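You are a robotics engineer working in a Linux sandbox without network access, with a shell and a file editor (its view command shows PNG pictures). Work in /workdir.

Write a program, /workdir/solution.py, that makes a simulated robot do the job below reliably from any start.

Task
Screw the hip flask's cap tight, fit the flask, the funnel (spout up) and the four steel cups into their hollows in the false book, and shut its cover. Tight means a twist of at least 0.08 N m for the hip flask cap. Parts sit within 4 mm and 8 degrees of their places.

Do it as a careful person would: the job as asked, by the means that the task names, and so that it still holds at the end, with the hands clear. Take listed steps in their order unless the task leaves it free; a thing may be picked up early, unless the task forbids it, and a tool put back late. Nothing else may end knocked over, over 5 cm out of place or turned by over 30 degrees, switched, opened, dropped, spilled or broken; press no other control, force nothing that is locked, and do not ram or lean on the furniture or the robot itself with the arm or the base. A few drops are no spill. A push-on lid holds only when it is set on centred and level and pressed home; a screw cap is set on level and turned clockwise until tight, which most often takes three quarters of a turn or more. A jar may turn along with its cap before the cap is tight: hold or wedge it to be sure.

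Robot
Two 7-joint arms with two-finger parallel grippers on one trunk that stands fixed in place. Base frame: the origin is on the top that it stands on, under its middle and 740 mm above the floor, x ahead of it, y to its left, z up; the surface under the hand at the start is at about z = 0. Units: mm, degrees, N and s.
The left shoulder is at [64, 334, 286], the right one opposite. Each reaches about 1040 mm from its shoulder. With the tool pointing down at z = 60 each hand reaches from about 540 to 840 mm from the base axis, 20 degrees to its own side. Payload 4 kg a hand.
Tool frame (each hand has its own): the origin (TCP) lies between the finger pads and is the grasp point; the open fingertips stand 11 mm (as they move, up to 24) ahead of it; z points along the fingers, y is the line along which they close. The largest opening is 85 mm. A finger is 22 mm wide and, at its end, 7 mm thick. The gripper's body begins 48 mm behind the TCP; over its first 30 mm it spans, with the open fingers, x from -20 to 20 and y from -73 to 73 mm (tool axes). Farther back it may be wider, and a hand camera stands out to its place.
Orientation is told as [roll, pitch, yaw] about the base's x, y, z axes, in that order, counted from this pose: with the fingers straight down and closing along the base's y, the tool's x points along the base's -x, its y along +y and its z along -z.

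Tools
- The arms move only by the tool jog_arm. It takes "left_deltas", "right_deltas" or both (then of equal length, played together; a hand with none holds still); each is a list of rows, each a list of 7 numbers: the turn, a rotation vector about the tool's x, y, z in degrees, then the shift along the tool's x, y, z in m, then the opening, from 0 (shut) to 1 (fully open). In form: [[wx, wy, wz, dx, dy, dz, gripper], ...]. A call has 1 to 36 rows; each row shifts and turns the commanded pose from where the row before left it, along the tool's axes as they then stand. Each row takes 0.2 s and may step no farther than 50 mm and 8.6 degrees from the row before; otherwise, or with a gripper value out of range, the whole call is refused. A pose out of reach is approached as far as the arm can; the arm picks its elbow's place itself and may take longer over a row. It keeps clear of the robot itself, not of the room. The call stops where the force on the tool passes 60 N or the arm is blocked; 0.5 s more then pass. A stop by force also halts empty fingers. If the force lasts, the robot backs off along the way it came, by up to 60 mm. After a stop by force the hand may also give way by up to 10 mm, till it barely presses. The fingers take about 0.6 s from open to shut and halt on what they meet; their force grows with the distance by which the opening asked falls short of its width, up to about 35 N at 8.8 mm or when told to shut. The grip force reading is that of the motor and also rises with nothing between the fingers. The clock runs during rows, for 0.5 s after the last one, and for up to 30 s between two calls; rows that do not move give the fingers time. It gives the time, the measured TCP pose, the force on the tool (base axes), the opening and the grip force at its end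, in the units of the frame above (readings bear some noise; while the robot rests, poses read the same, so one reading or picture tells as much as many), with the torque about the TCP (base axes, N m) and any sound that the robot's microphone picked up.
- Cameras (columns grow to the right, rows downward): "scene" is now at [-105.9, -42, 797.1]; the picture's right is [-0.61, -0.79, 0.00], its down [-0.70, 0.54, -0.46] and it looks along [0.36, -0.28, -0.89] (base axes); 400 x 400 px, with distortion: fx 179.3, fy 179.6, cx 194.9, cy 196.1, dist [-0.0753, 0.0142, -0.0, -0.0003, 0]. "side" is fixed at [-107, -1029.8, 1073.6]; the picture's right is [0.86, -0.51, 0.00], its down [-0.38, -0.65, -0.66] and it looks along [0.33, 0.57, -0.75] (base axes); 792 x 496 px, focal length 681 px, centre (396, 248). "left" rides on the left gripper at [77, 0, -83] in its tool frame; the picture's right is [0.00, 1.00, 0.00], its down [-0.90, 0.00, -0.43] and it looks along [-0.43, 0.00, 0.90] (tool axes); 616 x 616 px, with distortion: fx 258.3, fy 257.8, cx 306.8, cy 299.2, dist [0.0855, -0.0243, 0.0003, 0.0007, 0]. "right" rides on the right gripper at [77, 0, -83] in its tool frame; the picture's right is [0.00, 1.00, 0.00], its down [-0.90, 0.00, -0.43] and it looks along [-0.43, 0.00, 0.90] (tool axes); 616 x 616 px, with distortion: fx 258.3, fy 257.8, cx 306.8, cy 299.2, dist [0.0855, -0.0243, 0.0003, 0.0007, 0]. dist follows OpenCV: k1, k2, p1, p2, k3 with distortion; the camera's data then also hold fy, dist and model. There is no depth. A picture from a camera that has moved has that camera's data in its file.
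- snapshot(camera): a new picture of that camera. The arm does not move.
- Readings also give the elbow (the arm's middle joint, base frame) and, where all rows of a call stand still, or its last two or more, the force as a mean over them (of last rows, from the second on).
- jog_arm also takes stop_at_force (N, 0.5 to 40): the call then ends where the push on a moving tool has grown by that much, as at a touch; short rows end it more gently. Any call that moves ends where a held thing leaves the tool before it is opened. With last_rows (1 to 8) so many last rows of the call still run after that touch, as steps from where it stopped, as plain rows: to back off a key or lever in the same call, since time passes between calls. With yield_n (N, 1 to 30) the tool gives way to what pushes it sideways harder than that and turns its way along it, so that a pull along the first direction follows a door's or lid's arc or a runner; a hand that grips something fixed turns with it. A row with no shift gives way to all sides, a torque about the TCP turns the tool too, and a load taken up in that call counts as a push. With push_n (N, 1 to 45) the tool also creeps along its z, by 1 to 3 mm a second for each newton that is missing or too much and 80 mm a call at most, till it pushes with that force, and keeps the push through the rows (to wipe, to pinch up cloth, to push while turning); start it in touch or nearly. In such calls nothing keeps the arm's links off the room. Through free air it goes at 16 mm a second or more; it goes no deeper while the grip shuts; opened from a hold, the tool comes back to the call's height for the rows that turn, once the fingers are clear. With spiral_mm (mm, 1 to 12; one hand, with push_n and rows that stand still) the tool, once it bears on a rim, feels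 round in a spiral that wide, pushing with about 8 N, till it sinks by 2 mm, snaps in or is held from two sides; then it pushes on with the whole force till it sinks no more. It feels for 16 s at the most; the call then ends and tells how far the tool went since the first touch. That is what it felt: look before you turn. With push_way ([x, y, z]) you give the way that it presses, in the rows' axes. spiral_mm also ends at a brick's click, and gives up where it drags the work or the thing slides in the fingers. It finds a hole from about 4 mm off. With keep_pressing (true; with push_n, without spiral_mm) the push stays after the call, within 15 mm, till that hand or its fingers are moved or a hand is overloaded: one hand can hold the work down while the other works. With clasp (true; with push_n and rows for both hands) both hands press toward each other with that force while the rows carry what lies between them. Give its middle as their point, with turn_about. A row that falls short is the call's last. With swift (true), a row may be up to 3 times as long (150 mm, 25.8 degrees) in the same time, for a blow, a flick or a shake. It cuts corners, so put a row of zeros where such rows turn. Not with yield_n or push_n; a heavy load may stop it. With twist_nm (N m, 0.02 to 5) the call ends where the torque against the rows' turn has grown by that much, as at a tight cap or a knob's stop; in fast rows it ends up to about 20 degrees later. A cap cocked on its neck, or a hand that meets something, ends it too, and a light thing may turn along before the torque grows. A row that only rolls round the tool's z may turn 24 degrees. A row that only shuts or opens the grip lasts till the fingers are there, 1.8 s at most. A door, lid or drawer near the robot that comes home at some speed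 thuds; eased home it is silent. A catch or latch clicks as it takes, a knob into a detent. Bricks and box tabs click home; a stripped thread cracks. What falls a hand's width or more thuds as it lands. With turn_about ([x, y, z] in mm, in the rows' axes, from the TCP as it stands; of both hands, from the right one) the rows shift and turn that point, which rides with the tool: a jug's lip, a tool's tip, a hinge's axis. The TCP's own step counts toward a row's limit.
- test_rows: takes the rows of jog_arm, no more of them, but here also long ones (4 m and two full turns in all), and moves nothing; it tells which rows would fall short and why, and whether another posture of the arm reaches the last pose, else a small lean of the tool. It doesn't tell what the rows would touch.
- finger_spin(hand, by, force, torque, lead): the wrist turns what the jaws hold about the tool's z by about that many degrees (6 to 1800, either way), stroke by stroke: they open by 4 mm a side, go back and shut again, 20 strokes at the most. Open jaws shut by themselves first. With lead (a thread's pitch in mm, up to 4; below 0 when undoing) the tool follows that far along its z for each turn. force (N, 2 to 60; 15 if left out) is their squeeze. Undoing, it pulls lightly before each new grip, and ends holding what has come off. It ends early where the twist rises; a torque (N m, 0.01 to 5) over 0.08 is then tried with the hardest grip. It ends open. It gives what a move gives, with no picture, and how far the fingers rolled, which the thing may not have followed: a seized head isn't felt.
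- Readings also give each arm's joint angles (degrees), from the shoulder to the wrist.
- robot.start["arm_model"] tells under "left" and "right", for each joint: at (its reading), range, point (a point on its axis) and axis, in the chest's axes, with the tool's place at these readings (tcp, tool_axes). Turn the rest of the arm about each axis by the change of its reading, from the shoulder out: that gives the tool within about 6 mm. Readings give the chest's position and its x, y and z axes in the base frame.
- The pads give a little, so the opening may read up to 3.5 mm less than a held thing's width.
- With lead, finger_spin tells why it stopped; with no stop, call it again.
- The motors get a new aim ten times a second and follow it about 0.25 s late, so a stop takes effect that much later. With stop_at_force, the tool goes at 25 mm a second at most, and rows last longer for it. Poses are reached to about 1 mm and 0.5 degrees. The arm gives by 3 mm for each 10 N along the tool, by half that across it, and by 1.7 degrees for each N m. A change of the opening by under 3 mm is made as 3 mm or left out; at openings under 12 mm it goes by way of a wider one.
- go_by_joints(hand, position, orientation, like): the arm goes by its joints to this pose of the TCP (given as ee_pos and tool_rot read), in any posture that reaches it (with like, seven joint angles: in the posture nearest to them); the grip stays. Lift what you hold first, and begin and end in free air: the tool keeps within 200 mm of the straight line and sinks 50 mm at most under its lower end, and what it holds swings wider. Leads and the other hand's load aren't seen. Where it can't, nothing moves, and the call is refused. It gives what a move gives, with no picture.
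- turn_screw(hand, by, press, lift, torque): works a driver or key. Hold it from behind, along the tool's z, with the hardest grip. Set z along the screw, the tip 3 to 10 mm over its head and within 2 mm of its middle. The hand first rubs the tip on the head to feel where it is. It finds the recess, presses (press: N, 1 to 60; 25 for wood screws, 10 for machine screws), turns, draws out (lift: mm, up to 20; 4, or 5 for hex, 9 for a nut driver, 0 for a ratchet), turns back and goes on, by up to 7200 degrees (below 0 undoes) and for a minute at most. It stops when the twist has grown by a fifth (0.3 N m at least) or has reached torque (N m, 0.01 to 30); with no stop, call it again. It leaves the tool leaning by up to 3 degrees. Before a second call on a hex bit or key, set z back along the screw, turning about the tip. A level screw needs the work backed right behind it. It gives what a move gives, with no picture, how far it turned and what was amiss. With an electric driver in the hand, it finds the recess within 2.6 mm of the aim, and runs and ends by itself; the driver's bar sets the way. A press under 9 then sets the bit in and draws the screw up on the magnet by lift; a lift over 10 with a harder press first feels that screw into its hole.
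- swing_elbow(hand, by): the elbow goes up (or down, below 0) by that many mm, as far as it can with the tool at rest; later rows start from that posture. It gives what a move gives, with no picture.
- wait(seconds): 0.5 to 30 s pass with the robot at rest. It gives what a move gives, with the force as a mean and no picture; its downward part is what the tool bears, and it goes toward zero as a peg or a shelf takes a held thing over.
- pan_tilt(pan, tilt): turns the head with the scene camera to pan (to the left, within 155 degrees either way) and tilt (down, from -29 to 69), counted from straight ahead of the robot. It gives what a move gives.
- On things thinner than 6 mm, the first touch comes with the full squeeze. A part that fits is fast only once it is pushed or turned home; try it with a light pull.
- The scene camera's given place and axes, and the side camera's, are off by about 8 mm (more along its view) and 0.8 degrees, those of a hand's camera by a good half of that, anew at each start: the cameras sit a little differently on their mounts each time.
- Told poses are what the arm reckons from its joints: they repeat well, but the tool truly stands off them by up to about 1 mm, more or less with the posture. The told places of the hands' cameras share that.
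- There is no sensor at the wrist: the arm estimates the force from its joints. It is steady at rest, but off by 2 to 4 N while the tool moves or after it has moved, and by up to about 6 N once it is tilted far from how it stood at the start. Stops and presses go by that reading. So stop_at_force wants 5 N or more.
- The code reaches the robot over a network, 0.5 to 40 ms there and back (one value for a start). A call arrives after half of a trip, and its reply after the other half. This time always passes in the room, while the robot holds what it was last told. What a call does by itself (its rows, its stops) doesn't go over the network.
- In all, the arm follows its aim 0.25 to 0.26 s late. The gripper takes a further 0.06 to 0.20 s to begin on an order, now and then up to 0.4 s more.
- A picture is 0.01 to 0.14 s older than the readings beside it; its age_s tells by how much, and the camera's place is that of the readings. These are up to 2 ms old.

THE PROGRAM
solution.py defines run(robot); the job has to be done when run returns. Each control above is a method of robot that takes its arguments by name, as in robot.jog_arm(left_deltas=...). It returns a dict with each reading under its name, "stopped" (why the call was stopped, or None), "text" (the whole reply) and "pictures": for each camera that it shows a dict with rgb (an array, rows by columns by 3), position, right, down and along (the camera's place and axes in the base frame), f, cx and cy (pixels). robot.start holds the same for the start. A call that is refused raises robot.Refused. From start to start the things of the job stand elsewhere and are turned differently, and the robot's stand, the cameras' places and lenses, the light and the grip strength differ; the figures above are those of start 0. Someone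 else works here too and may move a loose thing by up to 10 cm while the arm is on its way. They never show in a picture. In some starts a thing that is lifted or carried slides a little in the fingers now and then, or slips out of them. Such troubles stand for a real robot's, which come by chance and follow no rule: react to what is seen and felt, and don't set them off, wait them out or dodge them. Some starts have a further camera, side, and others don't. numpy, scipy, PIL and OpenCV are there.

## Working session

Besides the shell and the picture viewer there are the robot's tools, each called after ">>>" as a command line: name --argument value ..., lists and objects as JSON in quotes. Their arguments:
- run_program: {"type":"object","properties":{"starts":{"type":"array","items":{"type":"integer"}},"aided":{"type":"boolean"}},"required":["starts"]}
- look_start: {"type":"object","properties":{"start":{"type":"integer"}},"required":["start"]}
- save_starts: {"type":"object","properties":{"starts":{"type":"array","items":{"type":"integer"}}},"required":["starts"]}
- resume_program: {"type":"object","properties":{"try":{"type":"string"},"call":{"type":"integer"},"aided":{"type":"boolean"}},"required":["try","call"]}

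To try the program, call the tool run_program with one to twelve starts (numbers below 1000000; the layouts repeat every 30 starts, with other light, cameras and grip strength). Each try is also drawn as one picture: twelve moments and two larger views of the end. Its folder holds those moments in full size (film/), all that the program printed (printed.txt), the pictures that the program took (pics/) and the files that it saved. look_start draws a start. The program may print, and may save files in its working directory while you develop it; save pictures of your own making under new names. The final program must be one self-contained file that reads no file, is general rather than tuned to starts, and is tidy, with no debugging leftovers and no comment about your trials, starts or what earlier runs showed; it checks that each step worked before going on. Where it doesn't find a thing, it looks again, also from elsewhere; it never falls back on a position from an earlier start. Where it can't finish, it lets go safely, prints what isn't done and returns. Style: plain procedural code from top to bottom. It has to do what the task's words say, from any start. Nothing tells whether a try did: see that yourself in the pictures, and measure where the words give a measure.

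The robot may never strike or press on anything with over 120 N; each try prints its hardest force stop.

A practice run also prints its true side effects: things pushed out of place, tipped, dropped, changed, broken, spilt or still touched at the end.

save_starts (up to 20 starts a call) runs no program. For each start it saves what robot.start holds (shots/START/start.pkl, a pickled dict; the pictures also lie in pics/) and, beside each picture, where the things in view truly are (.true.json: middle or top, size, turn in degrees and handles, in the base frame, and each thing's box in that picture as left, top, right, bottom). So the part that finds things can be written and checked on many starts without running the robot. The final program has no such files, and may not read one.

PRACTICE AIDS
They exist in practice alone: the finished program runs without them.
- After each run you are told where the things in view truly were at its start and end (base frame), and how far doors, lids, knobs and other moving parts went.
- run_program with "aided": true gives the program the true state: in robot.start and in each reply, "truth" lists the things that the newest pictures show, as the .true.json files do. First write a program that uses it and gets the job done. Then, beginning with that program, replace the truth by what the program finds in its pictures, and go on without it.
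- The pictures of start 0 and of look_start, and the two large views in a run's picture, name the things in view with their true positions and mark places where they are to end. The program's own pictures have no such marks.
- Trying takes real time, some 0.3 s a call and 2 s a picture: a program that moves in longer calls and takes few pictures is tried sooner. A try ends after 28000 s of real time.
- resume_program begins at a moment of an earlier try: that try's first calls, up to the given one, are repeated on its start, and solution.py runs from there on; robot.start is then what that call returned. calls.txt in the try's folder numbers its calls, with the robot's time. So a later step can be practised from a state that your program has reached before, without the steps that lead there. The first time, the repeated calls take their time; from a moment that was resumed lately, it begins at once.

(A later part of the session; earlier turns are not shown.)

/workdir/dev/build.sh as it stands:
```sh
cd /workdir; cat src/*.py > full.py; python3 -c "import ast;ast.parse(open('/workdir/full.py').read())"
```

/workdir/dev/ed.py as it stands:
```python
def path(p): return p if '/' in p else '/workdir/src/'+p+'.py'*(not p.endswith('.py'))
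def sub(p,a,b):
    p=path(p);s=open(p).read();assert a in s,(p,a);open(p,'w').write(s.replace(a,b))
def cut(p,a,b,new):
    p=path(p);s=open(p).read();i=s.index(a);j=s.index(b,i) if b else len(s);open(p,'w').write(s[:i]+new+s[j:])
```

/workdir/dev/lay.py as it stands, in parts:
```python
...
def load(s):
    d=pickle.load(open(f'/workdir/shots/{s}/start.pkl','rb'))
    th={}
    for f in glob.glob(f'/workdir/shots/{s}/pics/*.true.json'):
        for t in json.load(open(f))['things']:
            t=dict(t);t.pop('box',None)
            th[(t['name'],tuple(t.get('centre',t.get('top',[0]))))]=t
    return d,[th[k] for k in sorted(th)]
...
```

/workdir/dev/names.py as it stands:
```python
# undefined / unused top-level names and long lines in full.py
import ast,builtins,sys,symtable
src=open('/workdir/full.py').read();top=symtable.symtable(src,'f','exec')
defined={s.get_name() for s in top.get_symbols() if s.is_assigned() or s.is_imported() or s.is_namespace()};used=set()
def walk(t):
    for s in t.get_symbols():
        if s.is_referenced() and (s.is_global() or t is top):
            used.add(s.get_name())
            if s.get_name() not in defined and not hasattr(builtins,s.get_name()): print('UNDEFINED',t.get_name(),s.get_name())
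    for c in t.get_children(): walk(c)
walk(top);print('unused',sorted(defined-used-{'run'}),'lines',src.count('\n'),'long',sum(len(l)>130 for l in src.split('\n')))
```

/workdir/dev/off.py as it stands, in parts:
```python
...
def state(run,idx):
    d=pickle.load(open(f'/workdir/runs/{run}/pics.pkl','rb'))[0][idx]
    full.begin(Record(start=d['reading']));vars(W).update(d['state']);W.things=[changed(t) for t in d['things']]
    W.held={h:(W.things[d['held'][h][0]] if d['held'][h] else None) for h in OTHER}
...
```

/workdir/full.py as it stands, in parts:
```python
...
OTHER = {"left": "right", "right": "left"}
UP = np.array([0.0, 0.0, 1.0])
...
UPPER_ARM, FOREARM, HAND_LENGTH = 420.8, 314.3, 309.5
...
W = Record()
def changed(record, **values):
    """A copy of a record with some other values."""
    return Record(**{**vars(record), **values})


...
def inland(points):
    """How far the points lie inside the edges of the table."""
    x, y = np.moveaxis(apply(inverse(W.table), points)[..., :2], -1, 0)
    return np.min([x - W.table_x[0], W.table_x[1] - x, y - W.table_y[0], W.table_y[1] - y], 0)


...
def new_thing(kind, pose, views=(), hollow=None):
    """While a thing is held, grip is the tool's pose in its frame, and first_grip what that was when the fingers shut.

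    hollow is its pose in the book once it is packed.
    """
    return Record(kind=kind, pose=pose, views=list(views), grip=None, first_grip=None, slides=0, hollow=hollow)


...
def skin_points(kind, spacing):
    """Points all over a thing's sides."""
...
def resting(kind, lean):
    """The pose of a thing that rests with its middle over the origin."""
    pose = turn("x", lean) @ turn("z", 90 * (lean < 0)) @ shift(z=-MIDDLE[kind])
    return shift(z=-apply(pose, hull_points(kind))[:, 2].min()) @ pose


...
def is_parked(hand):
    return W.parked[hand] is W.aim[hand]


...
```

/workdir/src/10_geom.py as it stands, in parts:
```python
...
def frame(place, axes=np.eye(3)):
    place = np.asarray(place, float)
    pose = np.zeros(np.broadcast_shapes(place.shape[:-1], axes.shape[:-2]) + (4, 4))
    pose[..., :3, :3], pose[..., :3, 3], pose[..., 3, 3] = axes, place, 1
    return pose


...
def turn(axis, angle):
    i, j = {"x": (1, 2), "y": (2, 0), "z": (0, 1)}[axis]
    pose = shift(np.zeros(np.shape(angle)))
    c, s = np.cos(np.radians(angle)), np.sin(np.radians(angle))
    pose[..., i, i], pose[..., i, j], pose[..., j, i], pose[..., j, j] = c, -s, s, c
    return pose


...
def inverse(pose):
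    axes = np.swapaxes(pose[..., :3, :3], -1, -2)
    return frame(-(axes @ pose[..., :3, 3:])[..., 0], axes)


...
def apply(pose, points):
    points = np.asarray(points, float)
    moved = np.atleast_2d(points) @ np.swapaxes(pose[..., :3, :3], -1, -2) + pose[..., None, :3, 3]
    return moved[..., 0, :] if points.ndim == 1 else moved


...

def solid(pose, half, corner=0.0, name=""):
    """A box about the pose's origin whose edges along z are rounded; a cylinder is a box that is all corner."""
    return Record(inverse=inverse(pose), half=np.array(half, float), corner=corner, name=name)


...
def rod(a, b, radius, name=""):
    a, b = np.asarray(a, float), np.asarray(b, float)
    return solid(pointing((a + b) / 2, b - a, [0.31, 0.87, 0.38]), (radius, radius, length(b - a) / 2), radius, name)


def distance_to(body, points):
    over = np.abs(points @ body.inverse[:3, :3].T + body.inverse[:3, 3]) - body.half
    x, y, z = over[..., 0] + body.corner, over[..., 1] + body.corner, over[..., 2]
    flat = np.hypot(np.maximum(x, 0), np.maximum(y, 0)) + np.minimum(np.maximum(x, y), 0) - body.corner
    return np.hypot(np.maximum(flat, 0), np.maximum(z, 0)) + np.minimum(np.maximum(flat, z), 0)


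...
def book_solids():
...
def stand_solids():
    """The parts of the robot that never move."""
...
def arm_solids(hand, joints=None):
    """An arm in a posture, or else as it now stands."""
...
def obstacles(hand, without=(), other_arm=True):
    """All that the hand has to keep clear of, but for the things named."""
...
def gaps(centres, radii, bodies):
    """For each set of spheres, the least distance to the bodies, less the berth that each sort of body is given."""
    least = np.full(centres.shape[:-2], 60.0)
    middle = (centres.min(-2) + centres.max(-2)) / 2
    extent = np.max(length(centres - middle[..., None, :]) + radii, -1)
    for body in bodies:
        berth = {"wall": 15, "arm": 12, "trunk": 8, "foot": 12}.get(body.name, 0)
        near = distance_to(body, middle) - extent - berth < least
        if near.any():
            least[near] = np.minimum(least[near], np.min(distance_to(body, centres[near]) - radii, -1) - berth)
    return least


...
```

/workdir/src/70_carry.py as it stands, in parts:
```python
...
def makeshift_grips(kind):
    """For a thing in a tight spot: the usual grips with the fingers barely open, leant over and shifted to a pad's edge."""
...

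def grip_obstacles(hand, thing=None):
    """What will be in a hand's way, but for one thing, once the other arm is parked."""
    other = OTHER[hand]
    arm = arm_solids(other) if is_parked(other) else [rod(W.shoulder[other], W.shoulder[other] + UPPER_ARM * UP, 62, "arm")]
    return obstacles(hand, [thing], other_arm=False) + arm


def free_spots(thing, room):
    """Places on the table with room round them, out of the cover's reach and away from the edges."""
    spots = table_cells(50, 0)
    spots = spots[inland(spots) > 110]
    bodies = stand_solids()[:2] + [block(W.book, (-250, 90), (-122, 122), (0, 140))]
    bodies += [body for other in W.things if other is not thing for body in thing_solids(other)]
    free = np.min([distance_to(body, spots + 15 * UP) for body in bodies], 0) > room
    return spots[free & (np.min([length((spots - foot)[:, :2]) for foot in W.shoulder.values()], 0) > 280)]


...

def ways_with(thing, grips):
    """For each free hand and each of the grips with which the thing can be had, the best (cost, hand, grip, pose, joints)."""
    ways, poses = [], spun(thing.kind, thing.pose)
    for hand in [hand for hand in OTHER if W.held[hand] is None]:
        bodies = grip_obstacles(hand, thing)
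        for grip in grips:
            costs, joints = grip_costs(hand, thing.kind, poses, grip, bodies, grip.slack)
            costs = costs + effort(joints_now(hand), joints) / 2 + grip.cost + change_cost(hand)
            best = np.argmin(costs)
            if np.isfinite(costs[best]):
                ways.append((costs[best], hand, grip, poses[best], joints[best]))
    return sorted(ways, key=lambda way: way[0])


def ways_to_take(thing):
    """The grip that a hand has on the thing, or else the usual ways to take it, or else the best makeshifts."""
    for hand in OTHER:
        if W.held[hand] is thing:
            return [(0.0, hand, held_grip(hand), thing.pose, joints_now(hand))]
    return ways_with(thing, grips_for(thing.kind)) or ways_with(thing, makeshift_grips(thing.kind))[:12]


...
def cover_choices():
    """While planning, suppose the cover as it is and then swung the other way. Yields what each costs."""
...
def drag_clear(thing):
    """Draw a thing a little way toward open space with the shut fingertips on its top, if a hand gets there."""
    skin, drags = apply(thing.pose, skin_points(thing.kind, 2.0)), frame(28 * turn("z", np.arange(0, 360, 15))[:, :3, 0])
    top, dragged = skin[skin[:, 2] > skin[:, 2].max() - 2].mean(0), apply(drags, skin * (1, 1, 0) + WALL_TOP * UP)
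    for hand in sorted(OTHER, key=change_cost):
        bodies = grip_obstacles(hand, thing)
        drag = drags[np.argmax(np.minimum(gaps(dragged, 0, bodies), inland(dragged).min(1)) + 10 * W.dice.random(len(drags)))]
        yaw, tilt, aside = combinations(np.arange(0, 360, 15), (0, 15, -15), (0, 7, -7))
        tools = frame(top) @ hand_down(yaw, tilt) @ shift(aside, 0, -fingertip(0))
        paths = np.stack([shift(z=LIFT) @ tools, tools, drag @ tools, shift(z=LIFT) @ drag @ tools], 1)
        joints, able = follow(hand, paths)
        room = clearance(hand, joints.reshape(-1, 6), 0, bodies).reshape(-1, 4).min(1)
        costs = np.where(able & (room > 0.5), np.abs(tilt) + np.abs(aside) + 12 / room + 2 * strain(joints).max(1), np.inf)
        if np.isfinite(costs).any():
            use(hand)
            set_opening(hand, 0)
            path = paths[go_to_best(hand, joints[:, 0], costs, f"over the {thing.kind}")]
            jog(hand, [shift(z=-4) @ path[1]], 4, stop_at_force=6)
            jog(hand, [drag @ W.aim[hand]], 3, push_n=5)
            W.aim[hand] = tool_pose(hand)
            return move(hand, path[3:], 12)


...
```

```bash
cd /workdir/dev; cat > t38.py <<'E'
# share of rests next to foot / trunk / book / wall with a grip (G) or a drag (D)
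from off import *
import collections
class Got(Exception): pass
def got(*a): raise Got
full.use=got
rng=np.random.default_rng(1);R=collections.defaultdict(str)
for run in sys.argv[1:]:
    P=pickle.load(open(f'/workdir/runs/{run}/pics.pkl','rb'))[0];state(run,[i for i,d in enumerate(P) if 'check_held' in d['tag']][-1]);del P
    W.held={h:None for h in OTHER};W.shunned=[];W.clutter=[];W.cover=150.
    for where in ('foot','trunk','book','wall'):
        for kind,lean in (('cup',82.5),)*5+(('funnel',116.5),)*2+(('cap',90),)*2+(('cup',0),('capped flask',90)):
            for _ in range(9999):
                T=turn('z',rng.uniform(0,360))@resting(kind,lean);a=turn('z',rng.uniform(0,360))[:3,0];r=rng.uniform(40,130)
                p={'foot':(60,-330,0)+r*a,'trunk':r*a,'book':W.book[:3,3]+(r+50)*a,'wall':apply(W.table,(apply(inverse(W.table),W.book[:3,3])[0]+rng.uniform(-300,300),W.table_y[1]-rng.uniform(3,40),0))}[where]
                T=frame(p)@T;S=apply(T,skin_points(kind,3));d=min(distance_to(b,S).min() for b in book_solids()+stand_solids()+W.walls)
                if 0<d<(99 if where=='wall' else 12) and inland(np.array(p))>(2 if where=='wall' else 25): break
            t=new_thing(kind,T);W.things=[t];r='-'
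            if [x for _ in cover_choices() for x in ways_to_take(t)]: r='G'
            else:
                try: drag_clear(t)
                except Got: r='D'
            R[where]+=r
        R[where]+=' '
for k in R: print(k.ljust(6),R[k])
E
export OMP_NUM_THREADS=1 OPENBLAS_NUM_THREADS=1
t(){ (timeout 280 python3 t38.py 050_start193 050_start188 > /tmp/a.txt 2>&1 & timeout 280 python3 t38.py 050_start195 050_start186 > /tmp/b.txt 2>&1; wait); cat /tmp/a.txt /tmp/b.txt; }
t
python3 - <<'E'
from ed import *
cut('70_carry.py','def grip_obstacles','def free_spots','''def grip_obstacles(hand, thing=None, nearer=0.0):
    """What will be in a hand's way, but for one thing, once the other arm is parked.

    The hand may come nearer by some mm to what is otherwise given a berth.
    """
    other = OTHER[hand]
    arm = arm_solids(other) if is_parked(other) else [rod(W.shoulder[other], W.shoulder[other] + UPPER_ARM * UP, 62, "arm")]
    return arm + [changed(body, half=body.half - nearer, corner=max(body.corner - nearer, 0)) if body.name in BERTHS else body
                  for body in obstacles(hand, [thing], other_arm=False)]


''')
sub('10_geom.py','{"wall": 15, "arm": 12, "trunk": 8, "foot": 12}.get(body.name, 0)','BERTHS.get(body.name, 0)')
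sub('10_geom.py','''def solid(pose, half''','''BERTHS = {"wall": 15, "arm": 12, "trunk": 8, "foot": 12}


def solid(pose, half''')
sub('70_carry.py','def ways_with(thing, grips):','def ways_with(thing, grips, nearer=0.0):')
sub('70_carry.py','''        bodies = grip_obstacles(hand, thing)
        for grip in grips:''','''        bodies = grip_obstacles(hand, thing, nearer)
        for grip in grips:''')
sub('70_carry.py','makeshift_grips(thing.kind))[:12]','makeshift_grips(thing.kind), 7)[:12]')
sub('70_carry.py','''        bodies = grip_obstacles(hand, thing)
        drag =''','''        bodies = grip_obstacles(hand, thing, 7)
        drag =''')
sub('70_carry.py','(0, 15, -15), (0, 7, -7))','range(-60, 61, 15), (0, 7, -7))')
E
cd ..; sh dev/build.sh; cd dev; python3 names.py; t
```

```text
foot   ---G------- ----------- 
trunk  --G--DD-G-D DDD--D---GG 
book   GGGGGDDGGGG GGGGG-GGGGG 
wall   -GG-G-DG--- DGG-GDDGGGD 
foot   ---G------- ----------- 
trunk  ----GDD-G-D ---DDD--GG- 
book   GGGGGD-GGGG GGGGGGGGGG- 
wall   -GDGGGD-GG- GGGDG-DGGDD 
unused [] lines 2522 long 0
foot   GDGGDDDDGGD DDGGDDDGDGG 
trunk  D-G--DD-G-G GGGG-DDD-GG 
book   GGGGGDDGGGG GGGGG-GGGGG 
wall   GGGGG-DGGDD GGGGGDDGGGD 
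foot   GDGGDDDDGGG GDDGGDDDGG- 
trunk  -D-DGDDDG-G ---GGDGGGGG 
book   GGGGGD-GGGG GGGGGGGGGG- 
wall   GGGGGGDGGG- GGGGGDDGGGD 
```

```bash
cd /workdir && ls && cat dev/sol_dev.py | head -60 && wc -l full.py src/*.py
```

```text
__pycache__
dev
full.py
log.txt
pics
runs
shots
solution.py
src
start0
v
import sys; sys.path.insert(0,'/workdir/dev')
from rec import *
def run(robot): guarded(full.run,robot)
  2522 full.py
    53 src/00_head.py
   279 src/10_geom.py
   212 src/20_motion.py
   134 src/30_cam.py
   109 src/40_book.py
   132 src/45_things.py
   201 src/50_find.py
   177 src/55_fallen.py
   280 src/60_look.py
   505 src/70_carry.py
   133 src/75_cover.py
   206 src/80_cap.py
    19 src/85_pack.py
    82 src/90_run.py
  5044 total
```

```bash
cd /workdir && grep -n "BERTHS\|nearer\|def drag_clear" src/*.py; cat dev/t37.py; cat dev/rec.py
```

```text
src/10_geom.py:94:    """The joints for a pose. Of the two wrist postures, the one with the forearm's roll nearer to roll is taken."""
src/10_geom.py:158:BERTHS = {"wall": 15, "arm": 12, "trunk": 8, "foot": 12}
src/10_geom.py:258:        berth = BERTHS.get(body.name, 0)
src/60_look.py:258:    # The wall is known only roughly, but it cannot be nearer than a thing that lies before it.
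src/70_carry.py:117:def grip_obstacles(hand, thing=None, nearer=0.0):
src/70_carry.py:120:    The hand may come nearer by some mm to what is otherwise given a berth.
src/70_carry.py:124:    return arm + [changed(body, half=body.half - nearer, corner=max(body.corner - nearer, 0)) if body.name in BERTHS else body
src/70_carry.py:142:def ways_with(thing, grips, nearer=0.0):
src/70_carry.py:146:        bodies = grip_obstacles(hand, thing, nearer)
src/70_carry.py:455:def drag_clear(thing):
src/70_carry.py:503:    raise Trouble(f"the {thing.kind} does not get any nearer to its place")
from off import *
n,pose=pickle.load(open('/tmp/foot.pkl','rb'));state('050_start193',n);W.clutter=[]
t=new_thing('cup',pose);W.things.append(t)
for hand in OTHER:
    bodies=grip_obstacles(hand,t)
    for g in grips_for(t.kind):
        for p in spun(t.kind,pose):
            T=p@g.pose
            if T[2,2]<-.05 and abs(T[2,1])<abs(g.pose[2,1])+.135:
                path=[shift(z=z)@T for z in(55,20)]+[T@shift(z=-z) for z in(0,15,35,70)]
                run,able=follow(hand,np.array(path)[None]);run=run[0]
                load=load_spheres(Record(kind=t.kind,grip=g.pose))-(0,0,0,2.5)
                c=clearance(hand,run[2:],g.width+14,bodies)
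                if c.min()>-45: print(hand,g.tilt,g.cost,able,run[2].round(),c,clearance(hand,run[:2],g.width,bodies),clearance(hand,run[:2],g.width,bodies,load))
print([(round(c),h,g.tilt,g.width,g.slack) for c,h,g,*_ in ways_to_take(t)][:4])
p=plan_carry(t,W.book@np.array(empty_hollows(t.kind)),True);print(p.cost,np.isfinite(p.cost) and (p.hand,p.grip.tilt,p.grip.width,p.target[:3,3]))
# dev wrapper: records every picture with readings, truth and program state
import resource,copy,sys,pickle,time,traceback; sys.path.insert(0,'/workdir')
import full
from full import *
np.set_printoptions(precision=1,suppress=True,linewidth=170)
CALLS=[];NC=[0];PICS=[];TRUTH={}
def yaw_of(T): return np.degrees(np.arctan2(T[1,0],T[0,0]))
class Spy:
    def __init__(s,r): s.r=r;s.start=r.start;s.Refused=r.Refused
    def __getattr__(s,n):
        def f(**k):
            NC[0]+=1
            try: o=getattr(s.r,n)(**k)
            except s.Refused as e: print('   REFUSED',n,e);raise
            if n=='test_rows' and 'fall short' in o['text']: log('TEST',len(list(k.values())[0]),o['text'][-200:].replace('\n',' '))
            if n in('go_by_joints','swing_elbow'): log(n,k['hand'],'->',o['time'])
            if 'left_elbow' in o:
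                CALLS.append((NC[0],n,{a:b for a,b in o.items() if a not in('pictures','text','arm_model')},{h:W.held[h] and W.held[h].kind for h in OTHER}));slides(o)
            if n=='snapshot':
                d=dict(o['pictures'][k['camera']]);d['rgb']=cv2.imencode('.png',np.asarray(d['rgb']))[1]
                d.update(cam=k['camera'],truth=o.get('truth'),reading={a:b for a,b in W.reading.items() if a not in('pictures','truth','arm_model')},
                  book=W.book,cover=W.cover,tag=[f.name for f in traceback.extract_stack()[-6:-2]],things=[Record(**{**vars(t),'views':[]}) for t in W.things],held={h:[i for i,t in enumerate(W.things) if t is W.held[h]] for h in OTHER},mount=dict(W.mount),grips=copy.deepcopy(W.grip),call=NC[0],
                  state=copy.deepcopy({a:b for a,b in vars(W).items() if a not in('robot','reading','things','held','book_views','truth')}))
                PICS.append(d);W.truth=o.get('truth')
            return o
        return f
def save():
    pickle.dump(CALLS,open('calls.pkl','wb'))
    pickle.dump((PICS,{k:getattr(W,k) for k in('mount','table','table_x','table_y','grain','walls','book') if hasattr(W,k)}),open('pics.pkl','wb'))
def guarded(main,robot):
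    t=time.time()
    try: main(Spy(robot))
    except Exception: print(traceback.format_exc()[-900:])
    save();print('real',round(time.time()-t),'sim',W.reading['time'],'MB',resource.getrusage(0).ru_maxrss//1024)
KIND={'hip flask':'flask','hip flask cap':'cap','small steel funnel':'funnel','steel cup':'cup'}
def true_thing(t):
    k=KIND[t['name']];half={'flask':53,'cap':7.5,'funnel':19,'cup':18.5}[k]
    T=turn('z',t['yaw'])@turn('x',t['tilt']);T=frame(t['centre'])@T@shift(z=-half)
    return new_thing(k,T)
def all_truth():
    D={}
    for p in PICS:
        for t in p['truth'] or []:
            if t['name'] in KIND: D[(t['name'],round(t['centre'][0]/10),round(t['centre'][1]/10))]=t
    return [true_thing(t) for t in D.values()]

def err(t):
    T=[x for x in (getattr(W,'truth',None) or []) if KIND.get(x['name'])==t.kind.split()[-1]]
    if not T: return ''
    c=apply(t.pose,UP*{'flask':53,'cap':7.5,'funnel':19,'cup':18.5}[t.kind.split()[-1]]);x=min(T,key=lambda x:length(c-x['centre']))
    return f"err{c-x['centre']} tilt {angle_between(t.pose[:3,2],UP):.0f}/{x['tilt']}"
def extra(r): return {k:str(v).replace('stopped in row','row').replace('the force on the tool changed by as much as was asked','FORCE').split('; the commanded')[0] for k,v in r.items() if not k.startswith(('left_','right_','chest','head','text','truth','pictures','time','stopped in','arm_model','hardest','stops so')) and 'allow a turn' not in k and v}
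def show(h,tag='',*a):
    r=W.reading;print(tag,r['time'],r[h+'_ee_pos'],'F',r[h+'_wrist_force'],'Tz',r[h+'_wrist_torque'][2],'w',r[h+'_width'],extra(r) or '',*a)
LOG=[]
PEAK=[0]
def log(*a):
    m=resource.getrusage(0).ru_maxrss//1024
    if m>PEAK[0]+60: PEAK[0]=m;a+=('MB',m)
    LOG.append(' '.join(map(str,(W.reading['time'],)+a)));open('log.txt','a').write(LOG[-1]+'\n')
SCORES=[]
def hook(name,after):
    f=getattr(full,name)
    def g(*a,**k):
        t=time.time()
        try: r=f(*a,**k)
        except Trouble as e: log(name,'TROUBLE',e,np.round(SCORES[-2:],2).tolist());raise
        m=after(r,*a,**k)
        if m is not None: log(name,m,f'({time.time()-t:.0f}s)' if time.time()-t>2 else '')
        return r
    setattr(full,name,g);globals()[name]=g
hook('refine',lambda r,*a,**k:SCORES.append(r[1]))
hook('check_resting',lambda r,h,t:f"{t.kind} {np.round(SCORES[-2:],2).tolist()} {err(t)}")
hook('check_held',lambda r,h:f"{SCORES[-1]:.2f} w{W.reading[h+'_width']} {step_between(W.held[h].grip,W.grip[h].pose)[[0,1,2,4]]} {err(W.held[h])} pic{len(PICS)-1}")
hook('plan_carry',lambda r,t,*a,**k:'NONE' if np.isinf(r.cost) else f"{t.kind} {np.int32(t.pose[:3,3])} {r.hand} tilt {r.grip.tilt} w{r.grip.width} cost {r.cost:.0f} cover {r.cover:.0f} final {r.final} to {np.int32(r.target[:3,3])}")
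hook('identify',lambda r,p,v,c:f"{np.int32(p[:2])} {r[0].kind} {angle_between(r[0].pose[:3,2],UP):.0f} {r[1]:.2f} n{len(r[0].views)}" if r[0] and r[1]>.36 else None)
hook('note_grip',lambda r,h,t,g,p:REL.clear() or log('take',h,t.kind,'tilt',g.tilt,'w',W.reading[h+'_width']))
#{W.reading[h+'_width']} f{W.reading[h+'_finger_force']}")
hook('take_reading',lambda r,h,rep:f"{h} {rep[h+'_ee_pos']} {extra(rep)}" if extra(rep) else None)
hook('find_things',lambda r,*a:f"missing {missing()} pics {len(PICS)}")
hook('fit_fallen',lambda r,k,v,s:f"{k} {r[1]:.2f} {np.int32(apply(inverse(W.book),middle_of(r[0])))} {err(r[0])} pics {len(PICS)}")
hook('swing_cover',lambda r,e:f"{r} {e}")
hook('refit_camera',lambda r,h:f"{h} {step_between(np.eye(4),W.mount[h])}")
hook('meeting',lambda r,*a:f"{np.int32(r[0][:3,3])} tilt {r[1].tilt} w{r[1].width}")
hook('detour',lambda r,a,b,m:f"{'NOWAY' if r is None else len(r)} {a} {b}")

hook('cover_angle',lambda r,v:f"{r[0]} {r[1]:.2f}")
hook('press_cover',lambda r,h,f:f"{r:.1f}")
hook('seat_scores',lambda r,*a:SCORES.extend(r))
hook('sits_in_hollow',lambda r,t,v,*l:f"{t.kind} n{len(v)} {SCORES[-2]:.2f} {SCORES[-1]:.2f} {r}")
hook('borne_out',lambda r,t,v:f"{t.kind} {r} {err(t)}")
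hook('back_off',lambda r:'')
hook('tighten_cap',lambda r:str([(t['centre'][2],t['yaw']) for t in W.truth or [] if 'flask' in t['name']]))
hook('set_cap_on',lambda r,h,f,c:f"z{c.pose[2,3]:.1f} "+str([(t['centre'][2],t['yaw']) for t in W.truth or [] if 'flask' in t['name']]))
hook('fit_held',lambda r,*a:SCORES.append(r[1]))
def checkpoint(name):
    pickle.dump({k:v for k,v in vars(W).items() if k!='robot'},open(f'/workdir/dev/ck_{name}.pkl','wb'));print('CHECKPOINT',name,NC[0])
def restore(name,robot):
    vars(W).update(pickle.load(open(f'/workdir/dev/ck_{name}.pkl','rb')));W.robot=robot
hook('start_cap',lambda r:f"{np.round(SCORES[-2:],2).tolist()}")
hook('set_down',lambda r,h,t,b:f"{h} {np.int32(t[:3,3])}")

REL={}
def slides(o):
    for h in OTHER:
        t=W.held[h]
        if t is None or o[h+'_finger_force']<8: REL.pop(h,None);continue
        T=frame(o[h+'_ee_pos'],Rotation.from_euler('xyz',o[h+'_tool_rot'],degrees=True).as_matrix())@hand_down()
        X=[x for x in o.get('truth') or [] if KIND.get(x['name'])==t.kind.split()[-1]]
        if not X: continue
        x=min(X,key=lambda x:length(T[:3,3]-x['centre']));r=np.r_[apply(inverse(T),x['centre']),x['tilt']-angle_between((T@inverse(t.first_grip))[:3,2],UP)]
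        if h in REL and (length(r[:3]-REL[h][:3])>2.5 or abs(r[3]-REL[h][3])>4): log('SLIDE',t.kind,r-REL[h],'down',-T[2,:3],'w',o[h+'_width'])
        REL[h]=r
def revive(run,idx,robot):
    d=pickle.load(open(f'/workdir/runs/{run}/pics.pkl','rb'))[0][idx]
    full.begin(Record(start=d['reading']));vars(W).update(d['state']);W.robot=robot;W.things=d['things']
    W.held={h:(W.things[d['held'][h][0]] if d['held'][h] else None) for h in OTHER}
hook('drag_clear',lambda r,t:f"{t.kind} {np.int32(apply(inverse(W.book),middle_of(t)))}")
```

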